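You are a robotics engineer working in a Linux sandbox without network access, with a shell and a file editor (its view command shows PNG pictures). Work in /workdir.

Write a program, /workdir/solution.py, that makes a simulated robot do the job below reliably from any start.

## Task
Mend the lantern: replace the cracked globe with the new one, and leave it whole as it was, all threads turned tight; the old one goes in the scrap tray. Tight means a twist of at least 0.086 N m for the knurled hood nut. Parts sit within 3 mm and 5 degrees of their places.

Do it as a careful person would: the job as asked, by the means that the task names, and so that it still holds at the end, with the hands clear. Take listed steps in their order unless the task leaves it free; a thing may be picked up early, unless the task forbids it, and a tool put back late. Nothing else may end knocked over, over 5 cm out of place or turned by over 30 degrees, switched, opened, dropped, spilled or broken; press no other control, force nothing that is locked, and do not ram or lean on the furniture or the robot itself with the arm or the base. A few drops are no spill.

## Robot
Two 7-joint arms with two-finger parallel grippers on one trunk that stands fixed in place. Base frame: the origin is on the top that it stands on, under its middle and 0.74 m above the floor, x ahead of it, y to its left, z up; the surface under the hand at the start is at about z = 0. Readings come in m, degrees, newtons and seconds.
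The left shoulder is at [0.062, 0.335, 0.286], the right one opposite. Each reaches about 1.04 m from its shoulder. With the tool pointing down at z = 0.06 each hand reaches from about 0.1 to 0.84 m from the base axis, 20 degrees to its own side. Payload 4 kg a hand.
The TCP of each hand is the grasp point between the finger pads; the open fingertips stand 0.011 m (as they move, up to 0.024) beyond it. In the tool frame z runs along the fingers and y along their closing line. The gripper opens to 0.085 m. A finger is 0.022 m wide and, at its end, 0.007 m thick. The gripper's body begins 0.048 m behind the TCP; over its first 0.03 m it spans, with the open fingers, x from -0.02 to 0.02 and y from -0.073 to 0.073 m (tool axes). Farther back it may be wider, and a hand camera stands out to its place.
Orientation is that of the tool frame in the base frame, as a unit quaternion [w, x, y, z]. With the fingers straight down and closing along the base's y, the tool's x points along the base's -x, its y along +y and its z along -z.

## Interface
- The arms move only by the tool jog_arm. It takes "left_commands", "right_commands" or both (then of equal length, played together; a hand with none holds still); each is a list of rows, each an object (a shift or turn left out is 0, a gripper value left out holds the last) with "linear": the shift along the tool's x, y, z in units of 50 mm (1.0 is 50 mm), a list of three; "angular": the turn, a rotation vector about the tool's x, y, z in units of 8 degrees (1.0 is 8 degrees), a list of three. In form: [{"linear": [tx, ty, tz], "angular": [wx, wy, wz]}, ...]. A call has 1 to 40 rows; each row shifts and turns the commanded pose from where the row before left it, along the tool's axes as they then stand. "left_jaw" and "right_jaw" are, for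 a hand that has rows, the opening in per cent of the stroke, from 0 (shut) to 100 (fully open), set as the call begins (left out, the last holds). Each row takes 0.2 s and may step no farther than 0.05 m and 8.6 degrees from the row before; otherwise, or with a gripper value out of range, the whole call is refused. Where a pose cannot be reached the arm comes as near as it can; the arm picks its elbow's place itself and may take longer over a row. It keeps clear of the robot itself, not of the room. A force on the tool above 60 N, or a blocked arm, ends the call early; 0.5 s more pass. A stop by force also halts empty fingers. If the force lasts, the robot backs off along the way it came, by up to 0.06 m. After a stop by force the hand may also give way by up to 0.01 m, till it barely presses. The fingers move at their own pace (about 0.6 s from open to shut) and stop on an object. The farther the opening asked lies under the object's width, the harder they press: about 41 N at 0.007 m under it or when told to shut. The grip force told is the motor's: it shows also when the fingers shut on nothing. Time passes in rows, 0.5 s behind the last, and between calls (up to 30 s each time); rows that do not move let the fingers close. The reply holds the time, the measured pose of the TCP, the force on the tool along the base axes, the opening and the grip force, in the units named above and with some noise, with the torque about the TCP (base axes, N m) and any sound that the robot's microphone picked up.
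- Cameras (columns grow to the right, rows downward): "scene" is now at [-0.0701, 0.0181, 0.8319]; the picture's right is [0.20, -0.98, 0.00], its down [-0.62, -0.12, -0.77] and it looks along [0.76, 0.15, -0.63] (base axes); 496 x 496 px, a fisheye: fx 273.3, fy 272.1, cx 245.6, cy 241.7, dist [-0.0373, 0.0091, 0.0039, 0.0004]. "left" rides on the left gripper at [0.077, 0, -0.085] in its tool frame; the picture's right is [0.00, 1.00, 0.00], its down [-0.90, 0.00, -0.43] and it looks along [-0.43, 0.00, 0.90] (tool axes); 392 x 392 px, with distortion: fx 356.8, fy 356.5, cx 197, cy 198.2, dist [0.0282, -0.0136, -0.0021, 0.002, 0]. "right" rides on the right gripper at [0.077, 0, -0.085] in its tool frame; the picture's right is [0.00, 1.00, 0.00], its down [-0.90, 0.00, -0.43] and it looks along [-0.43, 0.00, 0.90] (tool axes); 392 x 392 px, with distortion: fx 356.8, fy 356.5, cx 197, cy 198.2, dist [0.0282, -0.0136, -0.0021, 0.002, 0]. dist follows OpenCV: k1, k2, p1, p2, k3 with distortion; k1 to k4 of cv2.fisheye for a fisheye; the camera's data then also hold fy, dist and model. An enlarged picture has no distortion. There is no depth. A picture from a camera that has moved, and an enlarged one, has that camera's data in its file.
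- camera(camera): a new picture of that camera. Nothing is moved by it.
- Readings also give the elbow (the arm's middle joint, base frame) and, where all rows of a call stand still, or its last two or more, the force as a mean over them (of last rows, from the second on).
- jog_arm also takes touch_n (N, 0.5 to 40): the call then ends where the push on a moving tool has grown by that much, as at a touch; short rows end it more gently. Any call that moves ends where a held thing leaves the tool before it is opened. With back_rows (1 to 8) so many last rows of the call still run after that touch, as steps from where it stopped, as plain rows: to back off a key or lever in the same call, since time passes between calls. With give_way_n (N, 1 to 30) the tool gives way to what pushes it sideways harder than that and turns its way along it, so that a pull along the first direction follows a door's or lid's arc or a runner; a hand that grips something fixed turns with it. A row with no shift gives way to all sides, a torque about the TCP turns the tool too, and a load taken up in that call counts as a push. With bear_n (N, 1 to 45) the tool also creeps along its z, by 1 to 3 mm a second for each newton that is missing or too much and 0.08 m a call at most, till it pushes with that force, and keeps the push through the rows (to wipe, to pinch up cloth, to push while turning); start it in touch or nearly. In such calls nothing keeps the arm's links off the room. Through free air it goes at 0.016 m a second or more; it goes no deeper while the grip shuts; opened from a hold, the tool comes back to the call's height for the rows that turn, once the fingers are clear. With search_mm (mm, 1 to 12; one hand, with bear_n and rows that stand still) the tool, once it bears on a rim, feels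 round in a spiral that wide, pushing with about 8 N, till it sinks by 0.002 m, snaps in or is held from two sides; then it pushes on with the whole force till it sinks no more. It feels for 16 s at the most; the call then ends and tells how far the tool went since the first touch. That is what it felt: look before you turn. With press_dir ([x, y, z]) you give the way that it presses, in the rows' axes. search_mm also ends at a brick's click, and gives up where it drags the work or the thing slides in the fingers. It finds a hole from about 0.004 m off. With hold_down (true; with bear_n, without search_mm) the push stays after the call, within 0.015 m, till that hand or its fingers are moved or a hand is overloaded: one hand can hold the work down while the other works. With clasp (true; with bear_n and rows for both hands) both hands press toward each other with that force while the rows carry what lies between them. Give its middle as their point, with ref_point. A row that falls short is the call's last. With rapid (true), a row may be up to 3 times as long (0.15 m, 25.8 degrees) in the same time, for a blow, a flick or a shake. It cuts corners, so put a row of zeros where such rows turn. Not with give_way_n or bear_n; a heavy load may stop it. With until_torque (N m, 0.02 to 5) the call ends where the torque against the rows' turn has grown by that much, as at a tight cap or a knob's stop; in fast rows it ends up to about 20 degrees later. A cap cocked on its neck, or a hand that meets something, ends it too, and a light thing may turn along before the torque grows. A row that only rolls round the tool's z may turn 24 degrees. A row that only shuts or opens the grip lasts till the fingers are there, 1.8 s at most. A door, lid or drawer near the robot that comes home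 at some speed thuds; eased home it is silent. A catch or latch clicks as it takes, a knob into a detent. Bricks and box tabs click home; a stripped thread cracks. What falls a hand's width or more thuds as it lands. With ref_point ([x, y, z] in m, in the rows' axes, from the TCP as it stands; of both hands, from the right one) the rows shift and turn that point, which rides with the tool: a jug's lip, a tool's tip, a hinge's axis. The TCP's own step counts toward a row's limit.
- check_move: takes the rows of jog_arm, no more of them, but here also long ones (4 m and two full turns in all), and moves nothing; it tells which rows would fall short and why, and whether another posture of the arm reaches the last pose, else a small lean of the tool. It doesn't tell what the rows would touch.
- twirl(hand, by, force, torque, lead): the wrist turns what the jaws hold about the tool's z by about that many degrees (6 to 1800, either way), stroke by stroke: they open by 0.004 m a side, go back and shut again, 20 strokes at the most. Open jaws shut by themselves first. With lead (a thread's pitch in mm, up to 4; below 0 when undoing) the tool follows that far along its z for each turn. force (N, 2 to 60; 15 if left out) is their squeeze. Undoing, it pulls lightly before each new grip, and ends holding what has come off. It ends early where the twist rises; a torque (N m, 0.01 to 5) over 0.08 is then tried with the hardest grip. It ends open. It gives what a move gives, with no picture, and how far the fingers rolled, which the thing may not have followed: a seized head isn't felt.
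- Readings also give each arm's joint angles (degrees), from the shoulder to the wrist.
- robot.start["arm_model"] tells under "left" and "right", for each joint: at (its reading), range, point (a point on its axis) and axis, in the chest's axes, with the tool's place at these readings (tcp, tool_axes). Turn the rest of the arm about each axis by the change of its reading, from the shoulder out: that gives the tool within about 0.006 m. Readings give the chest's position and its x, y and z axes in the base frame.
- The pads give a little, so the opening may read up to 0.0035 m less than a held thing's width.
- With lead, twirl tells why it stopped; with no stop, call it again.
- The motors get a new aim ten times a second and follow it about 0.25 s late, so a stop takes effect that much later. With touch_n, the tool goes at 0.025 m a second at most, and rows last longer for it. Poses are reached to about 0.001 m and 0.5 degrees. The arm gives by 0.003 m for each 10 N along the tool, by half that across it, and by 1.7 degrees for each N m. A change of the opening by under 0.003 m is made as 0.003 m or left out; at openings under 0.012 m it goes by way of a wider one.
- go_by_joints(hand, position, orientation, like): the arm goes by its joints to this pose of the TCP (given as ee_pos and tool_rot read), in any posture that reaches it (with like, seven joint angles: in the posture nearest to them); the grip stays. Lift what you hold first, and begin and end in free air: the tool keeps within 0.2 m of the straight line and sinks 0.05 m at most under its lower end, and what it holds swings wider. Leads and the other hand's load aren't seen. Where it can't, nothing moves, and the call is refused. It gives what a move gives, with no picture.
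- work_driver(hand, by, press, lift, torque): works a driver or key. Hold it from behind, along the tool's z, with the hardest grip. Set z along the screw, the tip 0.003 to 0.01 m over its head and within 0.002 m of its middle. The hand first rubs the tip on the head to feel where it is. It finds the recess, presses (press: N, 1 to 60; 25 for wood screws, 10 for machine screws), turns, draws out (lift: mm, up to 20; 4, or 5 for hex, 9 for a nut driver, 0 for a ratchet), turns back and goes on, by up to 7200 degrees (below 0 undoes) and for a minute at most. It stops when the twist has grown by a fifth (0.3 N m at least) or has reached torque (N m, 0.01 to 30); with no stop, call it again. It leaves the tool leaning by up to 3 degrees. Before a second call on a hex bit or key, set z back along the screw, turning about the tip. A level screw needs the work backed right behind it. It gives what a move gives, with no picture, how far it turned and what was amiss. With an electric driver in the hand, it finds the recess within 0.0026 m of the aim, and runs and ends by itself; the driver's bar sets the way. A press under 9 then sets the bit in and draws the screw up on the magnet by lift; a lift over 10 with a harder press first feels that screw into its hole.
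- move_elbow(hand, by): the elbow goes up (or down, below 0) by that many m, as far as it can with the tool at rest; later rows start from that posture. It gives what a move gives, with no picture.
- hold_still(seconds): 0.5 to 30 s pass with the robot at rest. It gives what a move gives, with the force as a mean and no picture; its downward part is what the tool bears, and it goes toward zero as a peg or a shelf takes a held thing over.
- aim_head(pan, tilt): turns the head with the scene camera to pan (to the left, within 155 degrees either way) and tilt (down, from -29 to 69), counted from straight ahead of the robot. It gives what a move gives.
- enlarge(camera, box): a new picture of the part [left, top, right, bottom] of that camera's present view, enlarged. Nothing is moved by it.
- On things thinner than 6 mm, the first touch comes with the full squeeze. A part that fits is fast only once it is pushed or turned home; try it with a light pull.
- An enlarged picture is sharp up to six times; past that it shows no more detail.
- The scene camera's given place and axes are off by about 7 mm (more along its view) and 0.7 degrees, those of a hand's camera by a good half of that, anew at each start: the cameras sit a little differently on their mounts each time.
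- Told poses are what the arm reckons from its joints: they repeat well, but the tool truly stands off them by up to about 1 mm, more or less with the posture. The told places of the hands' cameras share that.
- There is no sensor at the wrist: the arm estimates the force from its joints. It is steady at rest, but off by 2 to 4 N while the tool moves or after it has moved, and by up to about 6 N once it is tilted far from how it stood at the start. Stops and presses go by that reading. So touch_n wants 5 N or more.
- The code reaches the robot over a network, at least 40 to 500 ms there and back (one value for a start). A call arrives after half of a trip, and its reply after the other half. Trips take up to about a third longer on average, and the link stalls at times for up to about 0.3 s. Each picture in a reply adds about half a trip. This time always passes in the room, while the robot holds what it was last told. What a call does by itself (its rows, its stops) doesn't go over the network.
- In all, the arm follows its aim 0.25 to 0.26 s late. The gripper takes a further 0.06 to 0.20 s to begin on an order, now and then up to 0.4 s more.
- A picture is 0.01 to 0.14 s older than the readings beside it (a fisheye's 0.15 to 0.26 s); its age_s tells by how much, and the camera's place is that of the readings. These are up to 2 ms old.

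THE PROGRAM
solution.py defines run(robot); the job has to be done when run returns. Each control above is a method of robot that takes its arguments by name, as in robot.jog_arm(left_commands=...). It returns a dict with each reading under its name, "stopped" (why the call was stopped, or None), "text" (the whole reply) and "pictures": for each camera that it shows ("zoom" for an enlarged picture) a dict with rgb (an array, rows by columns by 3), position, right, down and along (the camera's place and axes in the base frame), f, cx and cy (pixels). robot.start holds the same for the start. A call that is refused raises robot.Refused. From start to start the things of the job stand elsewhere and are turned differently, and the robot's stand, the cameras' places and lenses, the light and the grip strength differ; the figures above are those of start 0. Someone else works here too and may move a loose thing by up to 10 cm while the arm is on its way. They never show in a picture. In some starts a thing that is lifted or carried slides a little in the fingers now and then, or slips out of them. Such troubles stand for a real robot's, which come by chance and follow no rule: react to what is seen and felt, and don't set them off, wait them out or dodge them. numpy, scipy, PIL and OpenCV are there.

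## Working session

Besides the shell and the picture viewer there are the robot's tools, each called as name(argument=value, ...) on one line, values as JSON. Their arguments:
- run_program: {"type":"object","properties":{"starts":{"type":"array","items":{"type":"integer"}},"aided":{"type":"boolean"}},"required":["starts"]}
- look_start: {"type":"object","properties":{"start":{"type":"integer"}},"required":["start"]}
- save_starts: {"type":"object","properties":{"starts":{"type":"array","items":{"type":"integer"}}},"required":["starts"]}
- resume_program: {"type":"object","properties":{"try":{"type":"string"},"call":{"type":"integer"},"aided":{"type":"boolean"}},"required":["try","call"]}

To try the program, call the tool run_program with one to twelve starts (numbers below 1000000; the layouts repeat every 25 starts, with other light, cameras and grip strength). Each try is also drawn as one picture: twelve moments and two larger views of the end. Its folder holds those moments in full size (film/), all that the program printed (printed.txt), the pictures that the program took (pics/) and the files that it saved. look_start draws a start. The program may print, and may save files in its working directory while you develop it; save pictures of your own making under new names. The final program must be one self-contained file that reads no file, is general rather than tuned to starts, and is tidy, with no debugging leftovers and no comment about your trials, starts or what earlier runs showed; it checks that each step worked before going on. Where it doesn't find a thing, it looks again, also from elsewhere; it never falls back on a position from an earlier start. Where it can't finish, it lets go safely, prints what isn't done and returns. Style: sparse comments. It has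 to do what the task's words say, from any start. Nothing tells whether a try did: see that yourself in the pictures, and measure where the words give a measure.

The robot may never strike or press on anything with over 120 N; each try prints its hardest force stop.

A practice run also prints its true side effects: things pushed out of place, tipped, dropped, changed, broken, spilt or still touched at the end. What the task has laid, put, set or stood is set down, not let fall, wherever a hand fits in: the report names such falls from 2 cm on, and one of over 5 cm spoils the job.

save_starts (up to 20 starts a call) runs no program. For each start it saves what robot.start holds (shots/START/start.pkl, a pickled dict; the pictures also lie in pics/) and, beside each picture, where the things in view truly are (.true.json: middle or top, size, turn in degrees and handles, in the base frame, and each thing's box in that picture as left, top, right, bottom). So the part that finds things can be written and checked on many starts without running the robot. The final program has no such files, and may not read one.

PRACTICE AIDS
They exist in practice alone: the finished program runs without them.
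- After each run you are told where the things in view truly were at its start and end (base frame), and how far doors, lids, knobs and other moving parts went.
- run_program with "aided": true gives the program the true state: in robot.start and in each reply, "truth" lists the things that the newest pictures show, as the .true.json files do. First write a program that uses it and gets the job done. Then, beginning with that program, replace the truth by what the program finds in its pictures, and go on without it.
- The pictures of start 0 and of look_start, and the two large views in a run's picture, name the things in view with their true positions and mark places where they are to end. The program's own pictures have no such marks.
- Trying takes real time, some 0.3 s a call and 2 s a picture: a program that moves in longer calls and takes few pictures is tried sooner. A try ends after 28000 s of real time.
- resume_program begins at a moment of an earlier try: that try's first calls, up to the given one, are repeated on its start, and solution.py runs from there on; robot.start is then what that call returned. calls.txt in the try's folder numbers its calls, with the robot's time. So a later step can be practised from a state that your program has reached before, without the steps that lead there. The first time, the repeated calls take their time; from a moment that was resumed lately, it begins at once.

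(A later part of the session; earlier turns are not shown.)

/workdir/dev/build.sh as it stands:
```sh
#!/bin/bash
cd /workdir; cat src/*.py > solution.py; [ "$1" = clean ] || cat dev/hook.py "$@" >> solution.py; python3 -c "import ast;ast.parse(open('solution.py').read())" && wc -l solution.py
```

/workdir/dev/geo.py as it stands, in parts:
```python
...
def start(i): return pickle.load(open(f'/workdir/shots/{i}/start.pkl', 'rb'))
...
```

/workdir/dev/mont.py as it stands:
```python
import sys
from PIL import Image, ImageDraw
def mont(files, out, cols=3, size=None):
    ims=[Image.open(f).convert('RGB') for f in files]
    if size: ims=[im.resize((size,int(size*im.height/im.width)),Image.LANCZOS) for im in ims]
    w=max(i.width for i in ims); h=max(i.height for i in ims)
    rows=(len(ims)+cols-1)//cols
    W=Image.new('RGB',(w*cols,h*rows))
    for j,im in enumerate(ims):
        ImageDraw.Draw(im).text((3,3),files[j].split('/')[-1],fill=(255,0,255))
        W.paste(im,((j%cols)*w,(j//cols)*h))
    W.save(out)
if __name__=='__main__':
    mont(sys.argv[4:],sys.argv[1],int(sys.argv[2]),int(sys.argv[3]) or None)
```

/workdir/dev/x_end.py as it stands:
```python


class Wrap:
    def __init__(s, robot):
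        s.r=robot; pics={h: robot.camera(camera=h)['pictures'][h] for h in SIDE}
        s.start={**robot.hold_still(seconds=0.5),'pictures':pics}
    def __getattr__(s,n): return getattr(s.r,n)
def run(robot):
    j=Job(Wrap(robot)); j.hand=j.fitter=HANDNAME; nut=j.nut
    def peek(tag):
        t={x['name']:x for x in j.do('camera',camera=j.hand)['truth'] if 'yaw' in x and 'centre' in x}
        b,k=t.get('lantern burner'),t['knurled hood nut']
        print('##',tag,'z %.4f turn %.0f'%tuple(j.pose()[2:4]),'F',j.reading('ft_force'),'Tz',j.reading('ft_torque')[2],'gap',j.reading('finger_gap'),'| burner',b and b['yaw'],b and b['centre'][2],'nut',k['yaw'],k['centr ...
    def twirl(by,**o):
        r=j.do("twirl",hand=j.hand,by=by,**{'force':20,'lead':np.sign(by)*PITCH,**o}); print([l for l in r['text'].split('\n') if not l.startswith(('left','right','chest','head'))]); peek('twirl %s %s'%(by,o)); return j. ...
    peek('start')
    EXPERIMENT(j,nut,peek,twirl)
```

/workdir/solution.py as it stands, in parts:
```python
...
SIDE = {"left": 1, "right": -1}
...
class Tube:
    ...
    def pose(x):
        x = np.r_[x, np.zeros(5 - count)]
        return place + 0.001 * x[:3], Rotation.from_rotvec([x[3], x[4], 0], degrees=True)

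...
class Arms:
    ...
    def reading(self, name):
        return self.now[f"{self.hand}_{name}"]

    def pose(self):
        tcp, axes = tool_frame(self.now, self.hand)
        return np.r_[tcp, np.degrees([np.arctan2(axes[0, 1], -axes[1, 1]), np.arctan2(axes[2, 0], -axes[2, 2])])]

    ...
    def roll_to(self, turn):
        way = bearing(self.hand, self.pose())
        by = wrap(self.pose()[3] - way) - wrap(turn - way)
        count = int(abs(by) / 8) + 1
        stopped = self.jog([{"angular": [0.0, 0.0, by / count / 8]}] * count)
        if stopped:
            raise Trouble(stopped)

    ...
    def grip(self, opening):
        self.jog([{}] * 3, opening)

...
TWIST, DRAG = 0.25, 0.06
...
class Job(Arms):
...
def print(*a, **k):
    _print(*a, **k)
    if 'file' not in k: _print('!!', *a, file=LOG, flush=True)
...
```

```bash
cd /workdir && cat > dev/x_end1.py <<'E'
HANDNAME='left'
def EXPERIMENT(j,nut,peek,twirl):
    low=j.pose()[3]
    for _ in range(4):
        if twirl(-240,torque=DRAG): return
        j.roll_to(low+60); j.grip(nut.shut); j.roll_to(low); peek('run-up')
E
cat src/*.py dev/x_end.py dev/x_end1.py > solution.py
```

```text
(no output)
```

resume_program(try="037_start1108", call=93, aided=true)

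```text
start 1108: the program ran to its end; ended at 348 s after 12 calls; force stops 0; side effects: gl nut is still touched; picture: runs/046_start1108/film.png
truly, at the start (base frame, m): lantern burner middle [0.683, 0.056, 0.089], turned -172.0 degrees; new globe middle [0.876, 0.07, 0.033], turned 134.0 degrees; globe guard middle [0.683, 0.056, 0.11], turned -172.0 degrees; lantern hood middle [0.683, 0.056, 0.155], turned -172.0 degrees; knurled hood nut middle [0.683, 0.056, 0.175], turned -172.0 degrees; cracked globe middle [0.683, 0.056, 0.109], turned -172.0 degrees; scrap tray top [0.23, -0.01, 0.004], turned -180.0 degrees; lantern leaflet middle [0.504, -0.278, 0.133], turned 164.0 degrees; scrap tray middle [0.23, -0.01, 0.013], turned -180.0 degrees
truly, at the end (base frame, m): lantern burner middle [0.684, 0.056, 0.089], turned -164.0 degrees; new globe middle [0.876, 0.07, 0.033], turned 134.0 degrees; globe guard middle [0.683, 0.057, 0.11], turned -164.0 degrees; lantern hood middle [0.683, 0.056, 0.155], turned -164.0 degrees; knurled hood nut middle [0.684, 0.056, 0.186], turned 7.0 degrees; cracked globe middle [0.683, 0.056, 0.109], turned -163.0 degrees; scrap tray top [0.23, -0.01, 0.004], turned -180.0 degrees; lantern leaflet middle [0.504, -0.278, 0.133], turned 164.0 degrees; starch caddy lid middle [1.113, 0.041, 0.094], turned to -0.0 degrees (shut 0.0, open 105.0)
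truly, parts that move: starch caddy lid turns from 0 (shut) to 105 (open) degrees: -0 at the start, -0 to -0 on the way, -0 at the end
## start z 0.2020 turn -149 F [-0.3, -0.6, -2.0] Tz 0.09 gap 0.0263 | burner -175.0 0.089 nut 176.0 0.181 0 [0.174, 0.187] rel -9.0
['time: 329.1', 'fingers rolled: -2.0', 'strokes: 2', 'stopped: the twist at the wrist rose to the torque asked for']
## twirl -240 {'torque': 0.06} z 0.2018 turn -139 F [0.7, -2.1, -0.2] Tz 0.05 gap 0.0403 | burner -164.0 0.089 nut -173.0 0.181 0 [0.174, 0.187] rel -9.0
## run-up z 0.2021 turn -149 F [0.1, -2.2, 0.3] Tz -0.12 gap 0.0266 | burner -164.0 0.089 nut 127.0 0.181 0 [0.174, 0.187] rel -69.0
['time: 347.3', 'fingers rolled: -240.0', 'strokes: 2', 'stopped: it has come off its thread and is still held']
## twirl -240 {'torque': 0.06} z 0.2073 turn 91 F [0.0, -1.5, -3.1] Tz 0.02 gap 0.0266 | burner -164.0 0.089 nut 7.0 0.186 0 [0.179, 0.193] rel 171.0
```

```bash
cd /workdir && dev/build.sh clean && cp solution.py dev/final_candidate_3.py && md5sum solution.py && awk 'length>120' solution.py | wc -l && tail -12 solution.py
```

```text
1518 solution.py
93eed33e2a33fce23b74347c063f8f13  solution.py
0
                print(f"not done: the {part.name} is not in its place at the {goal}")
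        if not self.tight:
            print("not done: the nut has not been turned tight")


def run(robot):
    job = Job(robot)
    try:
        job.mend()
    except Trouble as trouble:
        print("giving up:", trouble)
        job.give_up()
```

run_program(starts=[2001,2028,2055,2082,2109,2136,2163,2190,2217,2244,2271,2298], aided=false)

```text
start 2001: the program ran to its end; ended at 484 s after 197 calls; force stops 0; side effects: gl glass is still touched; picture: runs/047_start2001/film.png
truly, at the start (base frame, m): lantern burner middle [0.239, 0.01, 0.089], turned -88.0 degrees; new globe middle [0.19, 0.368, 0.033], turned 32.0 degrees; globe guard middle [0.239, 0.01, 0.11], turned -88.0 degrees; lantern hood middle [0.239, 0.01, 0.155], turned -88.0 degrees; knurled hood nut middle [0.239, 0.01, 0.175], turned -88.0 degrees; cracked globe middle [0.239, 0.01, 0.109], turned -88.0 degrees; scrap tray top [0.26, -0.37, 0.004], turned -90.0 degrees; lantern leaflet middle [0.503, -0.171, 0.133], turned -95.0 degrees
truly, at the end (base frame, m): lantern burner middle [0.239, 0.01, 0.089], turned -88.0 degrees; new globe middle [0.479, 0.416, 0.033], turned -38.0 degrees; globe guard middle [0.167, -0.171, 0.034], turned -87.0 degrees; lantern hood middle [0.517, 0.192, 0.014], turned -73.0 degrees; knurled hood nut middle [0.325, 0.216, 0.007], turned 20.0 degrees; cracked globe middle [0.254, -0.373, 0.037], turned -88.0 degrees; scrap tray top [0.26, -0.37, 0.004], turned -90.0 degrees; starch caddy lid middle [0.209, 0.513, 0.094], turned to -0.0 degrees (shut 0.0, open 105.0); starch caddy middle [0.21, 0.51, 0.045], turned -167.0 degrees
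truly, parts that move: starch caddy lid turns from 0 (shut) to 105 (open) degrees: -0 at the start, -0 to -0 on the way, -0 at the end
trying again: the hood has slipped out
trying again: something is in the way of the new globe
trying again: something is in the way of the new globe
trying again: something is in the way of the new globe
trying again: something is in the way of the new globe
trying again: something is in the way of the new globe
trying again: something is in the way of the new globe
giving up: something is in the way of the new globe
could not clear the hand away: something is in the way of the new globe
not done: the nut is not in its place at the lantern
not done: the hood is not in its place at the lantern
not done: the guard is not in its place at the lantern
not done: the new globe is not in its place at the lantern
not done: the nut has not been turned tight

start 2028: the program ran to its end; ended at 701 s after 270 calls; force stops 0; side effects: none; picture: runs/047_start2028/film.png
truly, at the start (base frame, m): lantern burner middle [0.469, 0.013, 0.089], turned 177.0 degrees; new globe middle [0.616, 0.099, 0.033], turned -96.0 degrees; globe guard middle [0.469, 0.013, 0.11], turned 177.0 degrees; lantern hood middle [0.469, 0.013, 0.155], turned 177.0 degrees; knurled hood nut middle [0.469, 0.013, 0.175], turned 177.0 degrees; cracked globe middle [0.469, 0.013, 0.109], turned 177.0 degrees; scrap tray top [0.18, -0.01, 0.004], turned -180.0 degrees; lantern leaflet middle [0.573, -0.249, 0.133], turned 179.0 degrees; scrap tray middle [0.18, -0.01, 0.013], turned -180.0 degrees
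truly, at the end (base frame, m): lantern burner middle [0.469, 0.013, 0.089], turned 176.0 degrees; new globe middle [0.469, 0.012, 0.109], turned -96.0 degrees; globe guard middle [0.469, 0.011, 0.11], turned 177.0 degrees; lantern hood middle [0.47, 0.012, 0.155], turned 177.0 degrees; knurled hood nut middle [0.469, 0.013, 0.175], turned -42.0 degrees; cracked globe middle [0.177, -0.011, 0.037], turned 177.0 degrees; scrap tray top [0.18, -0.01, 0.004], turned 180.0 degrees

start 2055: the program ran to its end; ended at 1072 s after 438 calls; force stops 0; side effects: none; picture: runs/047_start2055/film.png
truly, at the start (base frame, m): lantern burner middle [0.674, 0.129, 0.089], turned -162.0 degrees; new globe middle [0.657, -0.02, 0.033], turned -129.0 degrees; globe guard middle [0.674, 0.129, 0.11], turned -162.0 degrees; lantern hood middle [0.674, 0.129, 0.155], turned -162.0 degrees; knurled hood nut middle [0.674, 0.129, 0.175], turned -162.0 degrees; cracked globe middle [0.674, 0.129, 0.109], turned -162.0 degrees; scrap tray top [0.18, -0.01, 0.004], turned -180.0 degrees; lantern leaflet middle [0.509, -0.25, 0.133], turned 177.0 degrees
truly, at the end (base frame, m): lantern burner middle [0.676, 0.129, 0.089], turned -164.0 degrees; new globe middle [0.675, 0.13, 0.109], turned -115.0 degrees; globe guard middle [0.676, 0.131, 0.11], turned -7.0 degrees; lantern hood middle [0.676, 0.129, 0.155], turned -159.0 degrees; knurled hood nut middle [0.676, 0.129, 0.175], turned 21.0 degrees; cracked globe middle [0.177, -0.005, 0.037], turned -162.0 degrees; scrap tray top [0.18, -0.01, 0.004], turned -180.0 degrees
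truly, parts that move: starch caddy lid turns from 0 (shut) to 105 (open) degrees: -0 at the start, -0 to -0 on the way, -0 at the end
trying again: stopped in row 6 (left hand): the held thing left the tool; the commanded pose is now the measured one
trying again: stopped in row 6 (left hand): the held thing left the tool; the commanded pose is now the measured one
trying again: stopped in row 5 (left hand): the held thing left the tool; the commanded pose is now the measured one
trying again: stopped in row 6 (left hand): the held thing left the tool; the commanded pose is now the measured one

start 2082: the program ran to its end; ended at 812 s after 303 calls; force stops 0; side effects: none; picture: runs/047_start2082/film.png
truly, at the start (base frame, m): lantern burner middle [0.558, -0.001, 0.089], turned -162.0 degrees; new globe middle [0.904, -0.097, 0.033], turned 170.0 degrees; globe guard middle [0.558, -0.001, 0.11], turned -162.0 degrees; lantern hood middle [0.558, -0.001, 0.155], turned -162.0 degrees; knurled hood nut middle [0.558, -0.001, 0.175], turned -162.0 degrees; cracked globe middle [0.558, -0.001, 0.109], turned -162.0 degrees; scrap tray top [0.18, -0.01, 0.004], turned -180.0 degrees; lantern leaflet middle [0.485, -0.243, 0.133], turned -171.0 degrees
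truly, at the end (base frame, m): lantern burner middle [0.558, -0.001, 0.089], turned -162.0 degrees; new globe middle [0.558, -0.002, 0.109], turned 169.0 degrees; globe guard middle [0.559, -0.002, 0.11], turned -164.0 degrees; lantern hood middle [0.559, -0.001, 0.155], turned -170.0 degrees; knurled hood nut middle [0.558, -0.001, 0.175], turned -27.0 degrees; cracked globe middle [0.179, -0.014, 0.037], turned -162.0 degrees; scrap tray top [0.18, -0.01, 0.004], turned 180.0 degrees
truly, parts that move: starch caddy lid turns from 0 (shut) to 105 (open) degrees: -0 at the start, -0 to -0 on the way, -0 at the end

start 2109: the program ran to its end; ended at 874 s after 308 calls; force stops 0; side effects: none; picture: runs/047_start2109/film.png
truly, at the start (base frame, m): lantern burner middle [0.361, 0.134, 0.089], turned -108.0 degrees; new globe middle [0.305, 0.274, 0.033], turned -92.0 degrees; globe guard middle [0.361, 0.134, 0.11], turned -108.0 degrees; lantern hood middle [0.361, 0.134, 0.155], turned -108.0 degrees; knurled hood nut middle [0.361, 0.134, 0.175], turned -108.0 degrees; cracked globe middle [0.361, 0.134, 0.109], turned -108.0 degrees; scrap tray top [0.36, -0.27, 0.004], turned -90.0 degrees; lantern leaflet middle [0.599, 0.097, 0.133], turned -104.0 degrees; starch caddy lid middle [0.31, 0.613, 0.094], turned to -0.0 degrees (shut 0.0, open 105.0); starch caddy middle [0.31, 0.61, 0.045], turned -167.0 degrees
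truly, at the end (base frame, m): lantern burner middle [0.362, 0.135, 0.089], turned -109.0 degrees; new globe middle [0.361, 0.136, 0.109], turned -93.0 degrees; globe guard middle [0.361, 0.136, 0.11], turned -109.0 degrees; lantern hood middle [0.362, 0.136, 0.155], turned -105.0 degrees; knurled hood nut middle [0.362, 0.135, 0.175], turned -86.0 degrees; cracked globe middle [0.36, -0.269, 0.037], turned -108.0 degrees; scrap tray top [0.36, -0.27, 0.004], turned -90.0 degrees
truly, parts that move: starch caddy lid turns from 0 (shut) to 105 (open) degrees: -0 at the start, -0 to -0 on the way, -0 at the end
trying again: stopped in row 6 (right hand): the held thing left the tool; the commanded pose is now the measured one
trying again: the nut is not between the fingers
trying again: the nut is not where it was

start 2136: the program ran to its end; ended at 853 s after 332 calls; force stops 0; side effects: none; picture: runs/047_start2136/film.png
truly, at the start (base frame, m): lantern burner middle [0.233, 0.302, 0.089], turned -65.0 degrees; new globe middle [0.218, 0.013, 0.033], turned -98.0 degrees; globe guard middle [0.233, 0.302, 0.11], turned -65.0 degrees; lantern hood middle [0.233, 0.302, 0.155], turned -65.0 degrees; knurled hood nut middle [0.233, 0.302, 0.175], turned -65.0 degrees; cracked globe middle [0.233, 0.302, 0.109], turned -65.0 degrees; scrap tray top [0.31, -0.32, 0.004], turned -90.0 degrees; lantern leaflet middle [0.581, -0.037, 0.133], turned -86.0 degrees; starch caddy lid middle [0.259, 0.563, 0.094], turned to -0.0 degrees (shut 0.0, open 105.0); starch caddy middle [0.26, 0.56, 0.045], turned -167.0 degrees
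truly, at the end (base frame, m): lantern burner middle [0.232, 0.302, 0.089], turned -56.0 degrees; new globe middle [0.233, 0.302, 0.109], turned -100.0 degrees; globe guard middle [0.234, 0.303, 0.11], turned -60.0 degrees; lantern hood middle [0.232, 0.303, 0.155], turned -54.0 degrees; knurled hood nut middle [0.232, 0.302, 0.175], turned -36.0 degrees; cracked globe middle [0.306, -0.327, 0.037], turned -55.0 degrees; scrap tray top [0.31, -0.32, 0.004], turned -90.0 degrees
truly, parts that move: starch caddy lid turns from 0 (shut) to 105 (open) degrees: -0 at the start, -0 to -0 on the way, -0 at the end

start 2163: the program ran to its end; ended at 746 s after 278 calls; force stops 0; side effects: none; picture: runs/047_start2163/film.png
truly, at the start (base frame, m): lantern burner middle [0.222, 0.032, 0.089], turned -164.0 degrees; new globe middle [0.262, 0.358, 0.033], turned -108.0 degrees; globe guard middle [0.222, 0.032, 0.11], turned -164.0 degrees; lantern hood middle [0.222, 0.032, 0.155], turned -164.0 degrees; knurled hood nut middle [0.222, 0.032, 0.175], turned -164.0 degrees; cracked globe middle [0.222, 0.032, 0.109], turned -164.0 degrees; scrap tray top [0.31, -0.32, 0.004], turned -90.0 degrees; lantern leaflet middle [0.519, -0.091, 0.133], turned -88.0 degrees; scrap tray middle [0.31, -0.32, 0.013], turned -90.0 degrees
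truly, at the end (base frame, m): lantern burner middle [0.222, 0.03, 0.089], turned -164.0 degrees; new globe middle [0.222, 0.03, 0.109], turned -108.0 degrees; globe guard middle [0.223, 0.03, 0.11], turned -165.0 degrees; lantern hood middle [0.223, 0.03, 0.155], turned -163.0 degrees; knurled hood nut middle [0.222, 0.03, 0.175], turned 179.0 degrees; cracked globe middle [0.317, -0.325, 0.037], turned -164.0 degrees; scrap tray top [0.31, -0.32, 0.004], turned -90.0 degrees
truly, parts that move: starch caddy lid turns from 0 (shut) to 105 (open) degrees: -0 at the start, -0 to -0 on the way, -0 at the end

start 2190: the program ran to its end; ended at 806 s after 275 calls; force stops 0; side effects: none; picture: runs/047_start2190/film.png
truly, at the start (base frame, m): lantern burner middle [0.332, 0.287, 0.089], turned -111.0 degrees; new globe middle [0.236, 0.055, 0.033], turned 138.0 degrees; globe guard middle [0.332, 0.287, 0.11], turned -111.0 degrees; lantern hood middle [0.332, 0.287, 0.155], turned -111.0 degrees; knurled hood nut middle [0.332, 0.287, 0.175], turned -111.0 degrees; cracked globe middle [0.332, 0.287, 0.109], turned -111.0 degrees; scrap tray top [0.36, -0.27, 0.004], turned -90.0 degrees; starch caddy lid middle [0.31, 0.613, 0.094], turned to -0.0 degrees (shut 0.0, open 105.0); lantern leaflet middle [0.656, 0.029, 0.133], turned -87.0 degrees; starch caddy middle [0.31, 0.61, 0.045], turned -167.0 degrees; scrap tray middle [0.36, -0.27, 0.013], turned -90.0 degrees
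truly, at the end (base frame, m): lantern burner middle [0.332, 0.287, 0.089], turned -112.0 degrees; new globe middle [0.331, 0.287, 0.109], turned 127.0 degrees; globe guard middle [0.33, 0.286, 0.11], turned -115.0 degrees; lantern hood middle [0.331, 0.287, 0.155], turned -112.0 degrees; knurled hood nut middle [0.332, 0.287, 0.175], turned 74.0 degrees; cracked globe middle [0.356, -0.273, 0.037], turned -111.0 degrees; scrap tray top [0.36, -0.27, 0.004], turned -90.0 degrees
truly, parts that move: starch caddy lid turns from 0 (shut) to 105 (open) degrees: -0 at the start, -0 to -0 on the way, -0 at the end

start 2217: the program ran to its end; ended at 698 s after 282 calls; force stops 0; side effects: none; picture: runs/047_start2217/film.png
truly, at the start (base frame, m): lantern burner middle [0.243, 0.06, 0.089], turned -121.0 degrees; new globe middle [0.296, 0.26, 0.033], turned 60.0 degrees; globe guard middle [0.243, 0.06, 0.11], turned -121.0 degrees; lantern hood middle [0.243, 0.06, 0.155], turned -121.0 degrees; knurled hood nut middle [0.243, 0.06, 0.175], turned -121.0 degrees; cracked globe middle [0.243, 0.06, 0.109], turned -121.0 degrees; scrap tray top [0.36, -0.27, 0.004], turned -90.0 degrees; lantern leaflet middle [0.607, -0.072, 0.133], turned -73.0 degrees; scrap tray middle [0.36, -0.27, 0.013], turned -90.0 degrees; starch caddy middle [0.31, 0.61, 0.045], turned -167.0 degrees
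truly, at the end (base frame, m): lantern burner middle [0.243, 0.058, 0.089], turned -121.0 degrees; globe guard middle [0.242, 0.057, 0.11], turned -120.0 degrees; lantern hood middle [0.243, 0.058, 0.155], turned -120.0 degrees; knurled hood nut middle [0.243, 0.058, 0.175], turned -30.0 degrees; cracked globe middle [0.364, -0.28, 0.037], turned -121.0 degrees; scrap tray top [0.36, -0.27, 0.004], turned -90.0 degrees
truly, parts that move: starch caddy lid turns from 0 (shut) to 105 (open) degrees: -0 at the start, -0 to -0 on the way, -0 at the end

start 2244: the program ran to its end; ended at 850 s after 341 calls; force stops 0; side effects: none; picture: runs/047_start2244/film.png
truly, at the start (base frame, m): lantern burner middle [0.479, 0.132, 0.089], turned -147.0 degrees; new globe middle [0.804, -0.046, 0.033], turned 15.0 degrees; globe guard middle [0.479, 0.132, 0.11], turned -147.0 degrees; lantern hood middle [0.479, 0.132, 0.155], turned -147.0 degrees; knurled hood nut middle [0.479, 0.132, 0.175], turned -147.0 degrees; cracked globe middle [0.479, 0.132, 0.109], turned -147.0 degrees; scrap tray top [0.23, -0.01, 0.004], turned -180.0 degrees; lantern leaflet middle [0.373, -0.269, 0.133], turned -174.0 degrees; scrap tray middle [0.23, -0.01, 0.013], turned -180.0 degrees
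truly, at the end (base frame, m): lantern burner middle [0.48, 0.132, 0.089], turned -148.0 degrees; new globe middle [0.479, 0.132, 0.109], turned 14.0 degrees; globe guard middle [0.478, 0.133, 0.11], turned -148.0 degrees; lantern hood middle [0.48, 0.133, 0.155], turned -154.0 degrees; knurled hood nut middle [0.48, 0.132, 0.175], turned 73.0 degrees; cracked globe middle [0.233, -0.019, 0.037], turned -151.0 degrees
trying again: stopped in row 5 (left hand): the held thing left the tool; the commanded pose is now the measured one

start 2271: the program ran to its end; ended at 766 s after 299 calls; force stops 0; side effects: none; picture: runs/047_start2271/film.png
truly, at the start (base frame, m): lantern burner middle [0.393, -0.091, 0.089], turned 22.0 degrees; new globe middle [0.067, 0.133, 0.033], turned -51.0 degrees; globe guard middle [0.393, -0.091, 0.11], turned 22.0 degrees; lantern hood middle [0.393, -0.091, 0.155], turned 22.0 degrees; knurled hood nut middle [0.393, -0.091, 0.175], turned 22.0 degrees; cracked globe middle [0.393, -0.091, 0.109], turned 22.0 degrees; scrap tray top [0.72, 0.01, 0.004], turned 0.0 degrees; lantern leaflet middle [0.422, 0.307, 0.133], turned -5.0 degrees
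truly, at the end (base frame, m): lantern burner middle [0.393, -0.092, 0.089], turned 22.0 degrees; new globe middle [0.394, -0.091, 0.109], turned -7.0 degrees; globe guard middle [0.394, -0.091, 0.11], turned 22.0 degrees; lantern hood middle [0.394, -0.091, 0.155], turned 22.0 degrees; knurled hood nut middle [0.393, -0.092, 0.175], turned -147.0 degrees; cracked globe middle [0.71, 0.004, 0.037], turned 23.0 degrees; scrap tray top [0.72, 0.01, 0.004], turned 0.0 degrees
truly, parts that move: starch caddy lid turns from 0 (shut) to 105 (open) degrees: -0 at the start, -0 to -0 on the way, -0 at the end
trying again: stopped in row 8 (right hand): the held thing left the tool; the commanded pose is now the measured one
trying again: stopped in row 5 (right hand): the held thing left the tool; the commanded pose is now the measured one

start 2298: the program ran to its end; ended at 740 s after 291 calls; force stops 0; side effects: none; picture: runs/047_start2298/film.png
truly, at the start (base frame, m): lantern burner middle [0.38, -0.13, 0.089], turned 14.0 degrees; new globe middle [0.182, -0.032, 0.033], turned -34.0 degrees; globe guard middle [0.38, -0.13, 0.11], turned 14.0 degrees; lantern hood middle [0.38, -0.13, 0.155], turned 14.0 degrees; knurled hood nut middle [0.38, -0.13, 0.175], turned 14.0 degrees; cracked globe middle [0.38, -0.13, 0.109], turned 14.0 degrees; scrap tray top [0.72, 0.01, 0.004], turned 0.0 degrees; lantern leaflet middle [0.373, 0.182, 0.133], turned -4.0 degrees
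truly, at the end (base frame, m): lantern burner middle [0.381, -0.131, 0.089], turned 10.0 degrees; new globe middle [0.382, -0.131, 0.109], turned -36.0 degrees; globe guard middle [0.382, -0.131, 0.11], turned 12.0 degrees; lantern hood middle [0.381, -0.131, 0.155], turned 13.0 degrees; knurled hood nut middle [0.381, -0.131, 0.175], turned 113.0 degrees; cracked globe middle [0.708, 0.012, 0.037], turned 34.0 degrees; scrap tray top [0.72, 0.01, 0.004], turned 0.0 degrees
truly, parts that move: starch caddy lid turns from 0 (shut) to 105 (open) degrees: -0 at the start, -0 to -0 on the way, -0 at the end
trying again: the fingers met something over the new globe
trying again: the new globe is not where it was
```

```bash
cd /workdir && sed -n 135,200p runs/047_start2001/calls.txt | tr '\n' ';'; echo; ls runs/047_start2001/pics/*.png | tail -12; python3 dev/mont.py pics/m.png 4 350 $(ls runs/047_start2001/pics/*.png | tail -8)
```

```text
135 363.5 s jog_arm;136 364.9 s jog_arm;137 366.6 s jog_arm;138 366.7 s enlarge;139 374.9 s jog_arm;140 375.0 s enlarge;141 375.9 s jog_arm;142 379.3 s jog_arm;143 380.2 s jog_arm;144 381.0 s jog_arm;145 381.8 s jog_arm;146 383.4 s jog_arm;147 385.0 s jog_arm;148 388.7 s jog_arm;149 389.5 s jog_arm;150 391.5 s jog_arm;151 392.3 s jog_arm;152 393.5 s jog_arm;153 395.3 s jog_arm;154 400.5 s jog_arm;155 401.3 s jog_arm;156 403.3 s jog_arm;157 404.1 s jog_arm;158 405.4 s jog_arm;159 407.2 s jog_arm;160 411.0 s jog_arm;161 411.8 s jog_arm;162 413.8 s jog_arm;163 414.6 s jog_arm;164 415.7 s jog_arm;165 417.5 s jog_arm;166 421.4 s jog_arm;167 422.3 s jog_arm;168 424.2 s jog_arm;169 425.1 s jog_arm;170 426.2 s jog_arm;171 428.0 s jog_arm;172 433.0 s jog_arm;173 433.8 s jog_arm;174 435.6 s jog_arm;175 436.5 s jog_arm;176 437.6 s jog_arm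;177 439.4 s jog_arm;178 444.6 s jog_arm;179 445.4 s jog_arm;180 447.5 s jog_arm;181 448.3 s jog_arm;182 449.6 s jog_arm;183 451.4 s jog_arm;184 459.9 s jog_arm;185 460.7 s jog_arm;186 462.5 s jog_arm;187 463.3 s jog_arm;188 464.5 s jog_arm;189 465.3 s jog_arm;190 466.6 s jog_arm;191 468.2 s jog_arm;192 477.0 s jog_arm;193 479.0 s jog_arm;194 479.8 s jog_arm;195 481.4 s jog_arm;196 482.3 s jog_arm;197 483.5 s jog_arm;
runs/047_start2001/pics/126_zoom.png
runs/047_start2001/pics/130_zoom.png
runs/047_start2001/pics/137_zoom.png
runs/047_start2001/pics/143_zoom.png
runs/047_start2001/pics/144_scene.png
runs/047_start2001/pics/146_scene.png
runs/047_start2001/pics/148_zoom.png
runs/047_start2001/pics/149_zoom.png
runs/047_start2001/pics/152_zoom.png
runs/047_start2001/pics/160_zoom.png
runs/047_start2001/pics/165_zoom.png
runs/047_start2001/pics/168_zoom.png
```

View /workdir/runs/047_start2001/film.png

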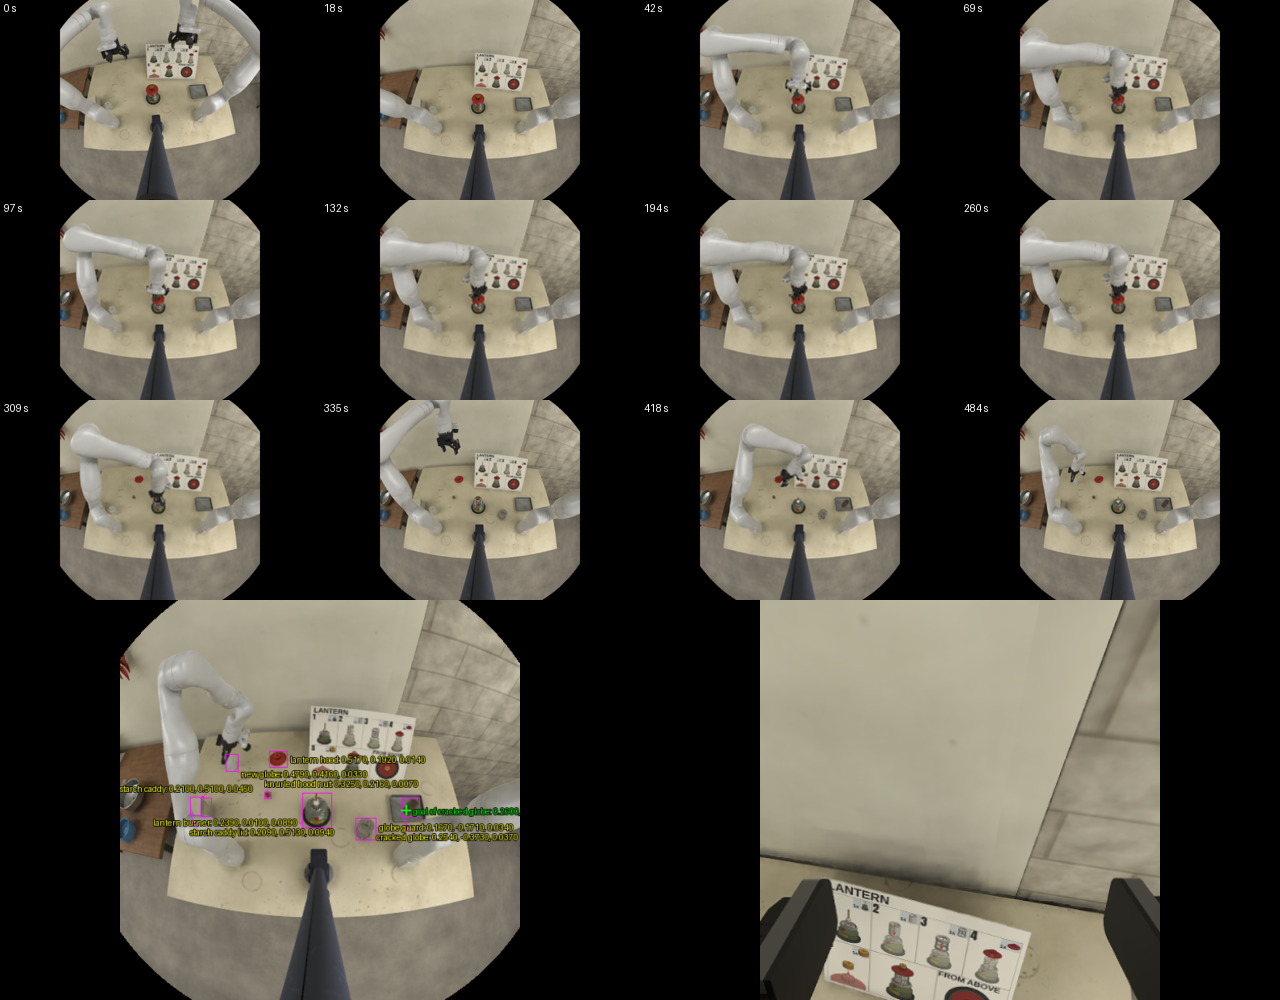

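View /workdir/pics/m.png

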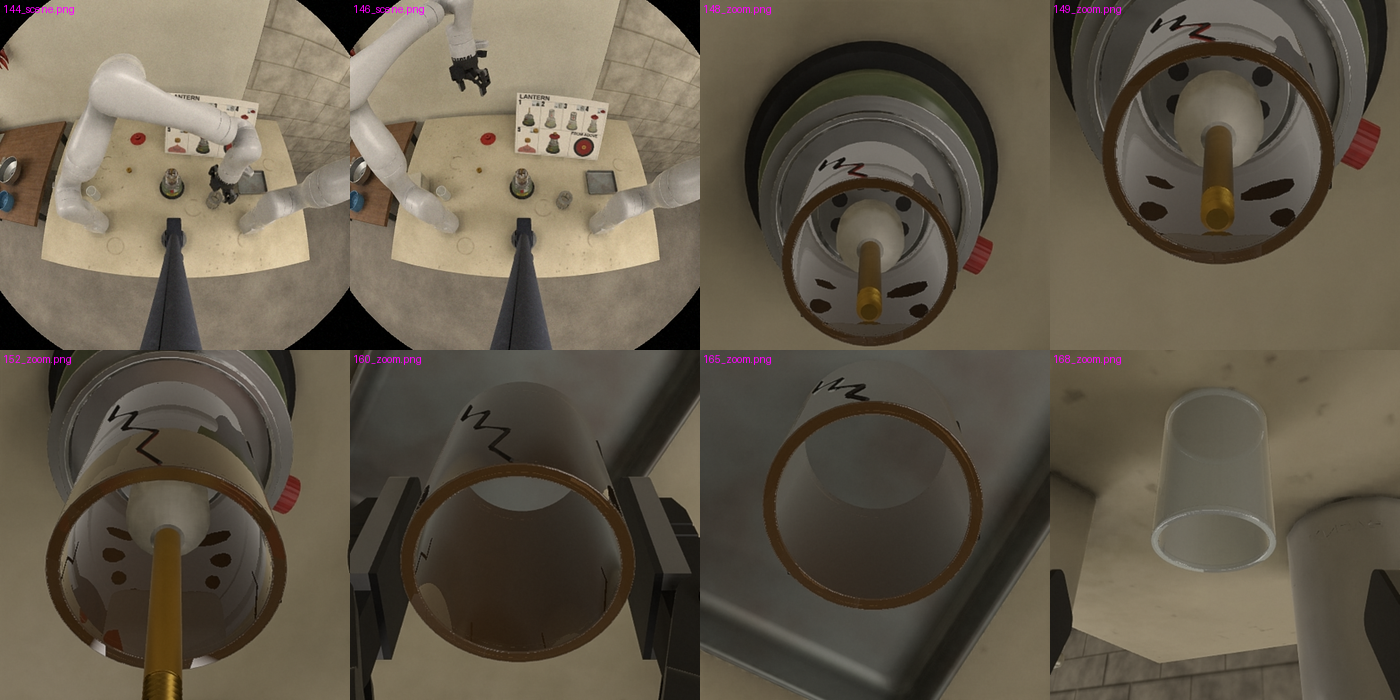

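```bash
cd /workdir && cat > dev/x_held.py <<'E'


def run(robot):
    r=robot.camera(camera='left'); s=robot.hold_still(seconds=0.5); r2=robot.camera(camera='scene')
    print(s['left_ee_pos'],s['left_tool_rot'],s['left_finger_gap'],s['left_ft_force'])
    for q in (r,r2):
        print([t for t in q['truth'] if t['name']=='new globe'])
E
cat dev/x_held.py > solution.py
```

```text
(no output)
```

resume_program(try="047_start2001", call=143, aided=true)

```text
start 2001: the program ran to its end; ended at 382 s after 3 calls; force stops 0; side effects: none; picture: runs/048_start2001/film.png
truly, at the start (base frame, m): lantern burner middle [0.239, 0.01, 0.089], turned -88.0 degrees; new globe middle [0.19, 0.368, 0.033], turned 32.0 degrees; globe guard middle [0.239, 0.01, 0.11], turned -88.0 degrees; lantern hood middle [0.239, 0.01, 0.155], turned -88.0 degrees; knurled hood nut middle [0.239, 0.01, 0.175], turned -88.0 degrees; cracked globe middle [0.239, 0.01, 0.109], turned -88.0 degrees; scrap tray top [0.26, -0.37, 0.004], turned -90.0 degrees; lantern leaflet middle [0.503, -0.171, 0.133], turned -95.0 degrees
truly, at the end (base frame, m): lantern burner middle [0.239, 0.01, 0.089], turned -88.0 degrees; new globe middle [0.19, 0.368, 0.033], turned 32.0 degrees; globe guard middle [0.167, -0.171, 0.034], turned -87.0 degrees; lantern hood middle [0.517, 0.192, 0.014], turned -73.0 degrees; knurled hood nut middle [0.325, 0.216, 0.007], turned 20.0 degrees; cracked globe middle [0.254, -0.373, 0.037], turned -88.0 degrees; scrap tray top [0.26, -0.37, 0.004], turned -90.0 degrees; starch caddy middle [0.21, 0.51, 0.045], turned -167.0 degrees; starch caddy lid middle [0.209, 0.513, 0.094], turned to -0.0 degrees (shut 0.0, open 105.0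)
truly, parts that move: starch caddy lid turns from 0 (shut) to 105 (open) degrees: -0 at the start, -0 to -0 on the way, -0 at the end
[0.1893, 0.3699, 0.0466] [-0.057, 0.941, -0.222, -0.249] 0.0852 [-0.3, 1.9, -0.1]
[{'name': 'new globe', 'centre': [0.19, 0.368, 0.033], 'size': [0.051, 0.051, 0.065], 'yaw': 32.0, 'tilt': 0, 'foot_top_z': [0.0, 0.065]}]
[{'name': 'new globe', 'centre': [0.19, 0.368, 0.033], 'size': [0.051, 0.051, 0.065], 'yaw': 32.0, 'tilt': 0, 'foot_top_z': [0.0, 0.065]}]
```

resume_program(try="047_start2001", call=149, aided=true)

```text
start 2001: the program ran to its end; ended at 391 s after 3 calls; force stops 0; side effects: gl glass is still touched; picture: runs/049_start2001/film.png
truly, at the start (base frame, m): lantern burner middle [0.239, 0.01, 0.089], turned -88.0 degrees; new globe middle [0.19, 0.368, 0.033], turned 32.0 degrees; globe guard middle [0.239, 0.01, 0.11], turned -88.0 degrees; lantern hood middle [0.239, 0.01, 0.155], turned -88.0 degrees; knurled hood nut middle [0.239, 0.01, 0.175], turned -88.0 degrees; cracked globe middle [0.239, 0.01, 0.109], turned -88.0 degrees; scrap tray top [0.26, -0.37, 0.004], turned -90.0 degrees; lantern leaflet middle [0.503, -0.171, 0.133], turned -95.0 degrees
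truly, at the end (base frame, m): lantern burner middle [0.239, 0.01, 0.089], turned -88.0 degrees; new globe middle [0.419, 0.333, 0.084], turned 32.0 degrees; globe guard middle [0.167, -0.171, 0.034], turned -87.0 degrees; lantern hood middle [0.517, 0.192, 0.014], turned -73.0 degrees; knurled hood nut middle [0.325, 0.216, 0.007], turned 20.0 degrees; cracked globe middle [0.254, -0.373, 0.037], turned -88.0 degrees; scrap tray top [0.26, -0.37, 0.004], turned -90.0 degrees; starch caddy lid middle [0.209, 0.513, 0.094], turned to -0.0 degrees (shut 0.0, open 105.0); starch caddy middle [0.21, 0.51, 0.045], turned -167.0 degrees
truly, parts that move: starch caddy lid turns from 0 (shut) to 105 (open) degrees: -0 at the start, -0 to -0 on the way, -0 at the end
[0.4172, 0.335, 0.0977] [-0.06, 0.941, -0.221, -0.25] 0.0504 [0.9, 2.2, 0.1]
[{'name': 'new globe', 'centre': [0.419, 0.333, 0.084], 'size': [0.051, 0.051, 0.065], 'yaw': 32.0, 'tilt': 0, 'foot_top_z': [0.051, 0.116]}]
[{'name': 'new globe', 'centre': [0.419, 0.333, 0.084], 'size': [0.051, 0.051, 0.065], 'yaw': 32.0, 'tilt': 0, 'foot_top_z': [0.051, 0.116]}]
```

```bash
cd /workdir && cp dev/final_candidate_3.py solution.py; ls runs/048_start2001/pics runs/049_start2001/pics
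```

```text
runs/048_start2001/pics:
173_left.json
173_left.png
175_scene.json
175_scene.png

runs/049_start2001/pics:
181_left.json
181_left.png
183_scene.json
183_scene.png
```

```bash
cd /workdir && cat > dev/x_held.py <<'E'


class Wrap:
    def __init__(s, robot):
        s.r=robot; pics={h: robot.camera(camera=h)['pictures'][h] for h in SIDE}
        s.start={**robot.hold_still(seconds=0.5),'pictures':pics}
    def __getattr__(s,n): return getattr(s.r,n)
def run(robot):
    print([l for l in robot.start['text'].split('\n') if not l.startswith(('right','chest','head'))])
    j=Job(Wrap(robot)); j.hand='left'
    r=robot.camera(camera='left')
    print(j.pose(),j.reading('finger_gap'),j.reading('ft_force'),[t for t in r['truth'] if t['name']=='new globe'])
E
cat src/*.py dev/x_held.py > solution.py
```

```text
(no output)
```

resume_program(try="047_start2001", call=150, aided=true)

```text
start 2001: the program ran to its end; ended at 396 s after 4 calls; force stops 0; side effects: gl glass is still touched; picture: runs/050_start2001/film.png
truly, at the start (base frame, m): lantern burner middle [0.239, 0.01, 0.089], turned -88.0 degrees; new globe middle [0.19, 0.368, 0.033], turned 32.0 degrees; globe guard middle [0.239, 0.01, 0.11], turned -88.0 degrees; lantern hood middle [0.239, 0.01, 0.155], turned -88.0 degrees; knurled hood nut middle [0.239, 0.01, 0.175], turned -88.0 degrees; cracked globe middle [0.239, 0.01, 0.109], turned -88.0 degrees; scrap tray top [0.26, -0.37, 0.004], turned -90.0 degrees; lantern leaflet middle [0.503, -0.171, 0.133], turned -95.0 degrees
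truly, at the end (base frame, m): lantern burner middle [0.239, 0.01, 0.089], turned -88.0 degrees; new globe middle [0.419, 0.333, 0.033], turned 32.0 degrees; globe guard middle [0.167, -0.171, 0.034], turned -87.0 degrees; lantern hood middle [0.517, 0.192, 0.014], turned -73.0 degrees; knurled hood nut middle [0.325, 0.216, 0.007], turned 20.0 degrees; cracked globe middle [0.254, -0.373, 0.037], turned -88.0 degrees; scrap tray top [0.26, -0.37, 0.004], turned -90.0 degrees; starch caddy middle [0.21, 0.51, 0.045], turned -167.0 degrees; starch caddy lid middle [0.209, 0.513, 0.094], turned to -0.0 degrees (shut 0.0, open 105.0)
truly, parts that move: starch caddy lid turns from 0 (shut) to 105 (open) degrees: -0 at the start, -0 to -0 on the way, -0 at the end
['time: 394.2', 'left_ee_pos: [0.4176, 0.335, 0.0468]', 'left_tool_rot: [-0.056, 0.941, -0.222, -0.249]', 'left_ft_force: [0.2, 1.0, 1.6]', 'left_ft_torque: [-0.2, 0.03, 0.06]', 'left_finger_gap: 0.0504', 'left_grip_force: 23.9', 'left_joint angles: [7.5, 47.8, 1.0, 95.7, 9.5, 65.1, 13.7]', 'left_elbow: [0.3701, 0.2951, 0.569]', "left joints allow a turn about the tool's z of: [210.0, -260.0]", "stopped in row 20 (left hand): the force on the tool changed by as much as was asked; the commanded pose now lies on the row's line, as far along as the tool got"]
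[  0.4176       0.335        0.0468     -26.47079759 -29.57332122] 0.0504 [0.0, 0.8, 1.5] [{'name': 'new globe', 'centre': [0.419, 0.333, 0.033], 'size': [0.051, 0.051, 0.065], 'yaw': 32.0, 'tilt': 1, 'foot_top_z': [0.0, 0.066]}]
```

resume_program(try="047_start2001", call=158, aided=true)

```text
start 2001: the program ran to its end; ended at 410 s after 4 calls; force stops 0; side effects: gl glass is still touched; picture: runs/051_start2001/film.png
truly, at the start (base frame, m): lantern burner middle [0.239, 0.01, 0.089], turned -88.0 degrees; new globe middle [0.19, 0.368, 0.033], turned 32.0 degrees; globe guard middle [0.239, 0.01, 0.11], turned -88.0 degrees; lantern hood middle [0.239, 0.01, 0.155], turned -88.0 degrees; knurled hood nut middle [0.239, 0.01, 0.175], turned -88.0 degrees; cracked globe middle [0.239, 0.01, 0.109], turned -88.0 degrees; scrap tray top [0.26, -0.37, 0.004], turned -90.0 degrees; lantern leaflet middle [0.503, -0.171, 0.133], turned -95.0 degrees
truly, at the end (base frame, m): lantern burner middle [0.239, 0.01, 0.089], turned -88.0 degrees; new globe middle [0.287, -0.146, 0.033], turned -48.0 degrees; globe guard middle [0.167, -0.171, 0.034], turned -87.0 degrees; lantern hood middle [0.517, 0.192, 0.014], turned -73.0 degrees; knurled hood nut middle [0.325, 0.216, 0.007], turned 20.0 degrees; cracked globe middle [0.254, -0.373, 0.037], turned -88.0 degrees; scrap tray top [0.26, -0.37, 0.004], turned -90.0 degrees; lantern leaflet middle [0.503, -0.171, 0.133], turned -95.0 degrees; scrap tray middle [0.26, -0.37, 0.013], turned -90.0 degrees
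truly, parts that move: starch caddy lid turns from 0 (shut) to 105 (open) degrees: -0 at the start, -0 to -0 on the way, -0 at the end
['time: 408.0', 'left_ee_pos: [0.2889, -0.1435, 0.0465]', 'left_tool_rot: [0.207, -0.579, 0.774, 0.154]', 'left_ft_force: [2.0, 1.1, 1.6]', 'left_ft_torque: [-0.05, 0.37, 0.11]', 'left_finger_gap: 0.0504', 'left_grip_force: 23.9', 'left_joint angles: [66.7, 65.0, -16.6, 56.1, 28.9, 88.8, 20.8]', 'left_elbow: [0.2151, -0.0169, 0.465]', "left joints allow a turn about the tool's z of: [170.0, -240.0]", "stopped in row 3 (left hand): the force on the tool changed by as much as was asked; the commanded pose now lies on the row's line, as far along as the tool got"]
[ 2.88900000e-01 -1.43500000e-01  4.65000000e-02 -1.06422544e+02
 -2.98895026e+01] 0.0504 [2.0, 0.8, 0.9] [{'name': 'new globe', 'centre': [0.287, -0.146, 0.033], 'size': [0.051, 0.051, 0.065], 'yaw': -48.0, 'tilt': 0, 'foot_top_z': [0.0, 0.065]}]
```

```bash
cd /workdir && cp dev/final_candidate_3.py solution.py; python3 dev/mont.py pics/m.png 3 392 runs/049_start2001/pics/181_left.png $(ls runs/050_start2001/pics/*left.png | tail -1) $(ls runs/051_start2001/pics/*left.png | tail -1)
```

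```text
(no output)
```

View /workdir/pics/m.png

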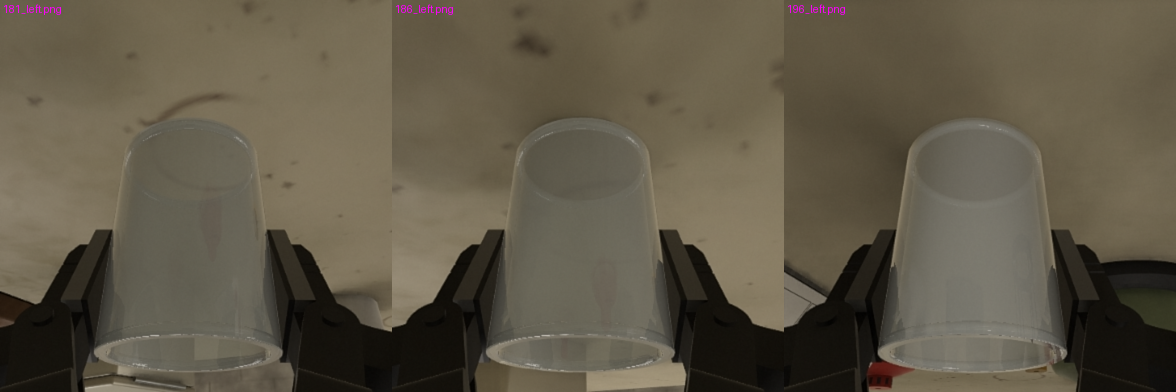

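```bash
cd /workdir && ls runs/047_start2001/film; python3 - <<'E'
from PIL import Image
import glob
fs=sorted(glob.glob('runs/047_start2001/film/*'))
out=Image.new('RGB',(1200,600))
ims=[f for f in fs if f.endswith(('.png','.jpg'))]
print([(f,Image.open(f).size) for f in ims[-4:]])
E
```

```text
00_0s.png
01_18s.png
02_42s.png
03_69s.png
04_97s.png
05_132s.png
06_194s.png
07_260s.png
08_309s.png
09_335s.png
10_418s.png
11_484s.png
[('runs/047_start2001/film/08_309s.png', (640, 400)), ('runs/047_start2001/film/09_335s.png', (640, 400)), ('runs/047_start2001/film/10_418s.png', (640, 400)), ('runs/047_start2001/film/11_484s.png', (640, 400))]
```

```bash
cd /workdir && python3 - <<'E'
from PIL import Image
import glob
a=Image.open('runs/047_start2001/film/11_484s.png').crop((195,100,275,180)).resize((560,560),Image.LANCZOS)
b=Image.open(sorted(glob.glob('runs/050_start2001/film/*'))[-1]).crop((205,110,285,190)).resize((560,560),Image.LANCZOS)
o=Image.new('RGB',(1120,560)); o.paste(a,(0,0)); o.paste(b,(560,0)); o.save('pics/m.png')
E
```

```text
(no output)
```

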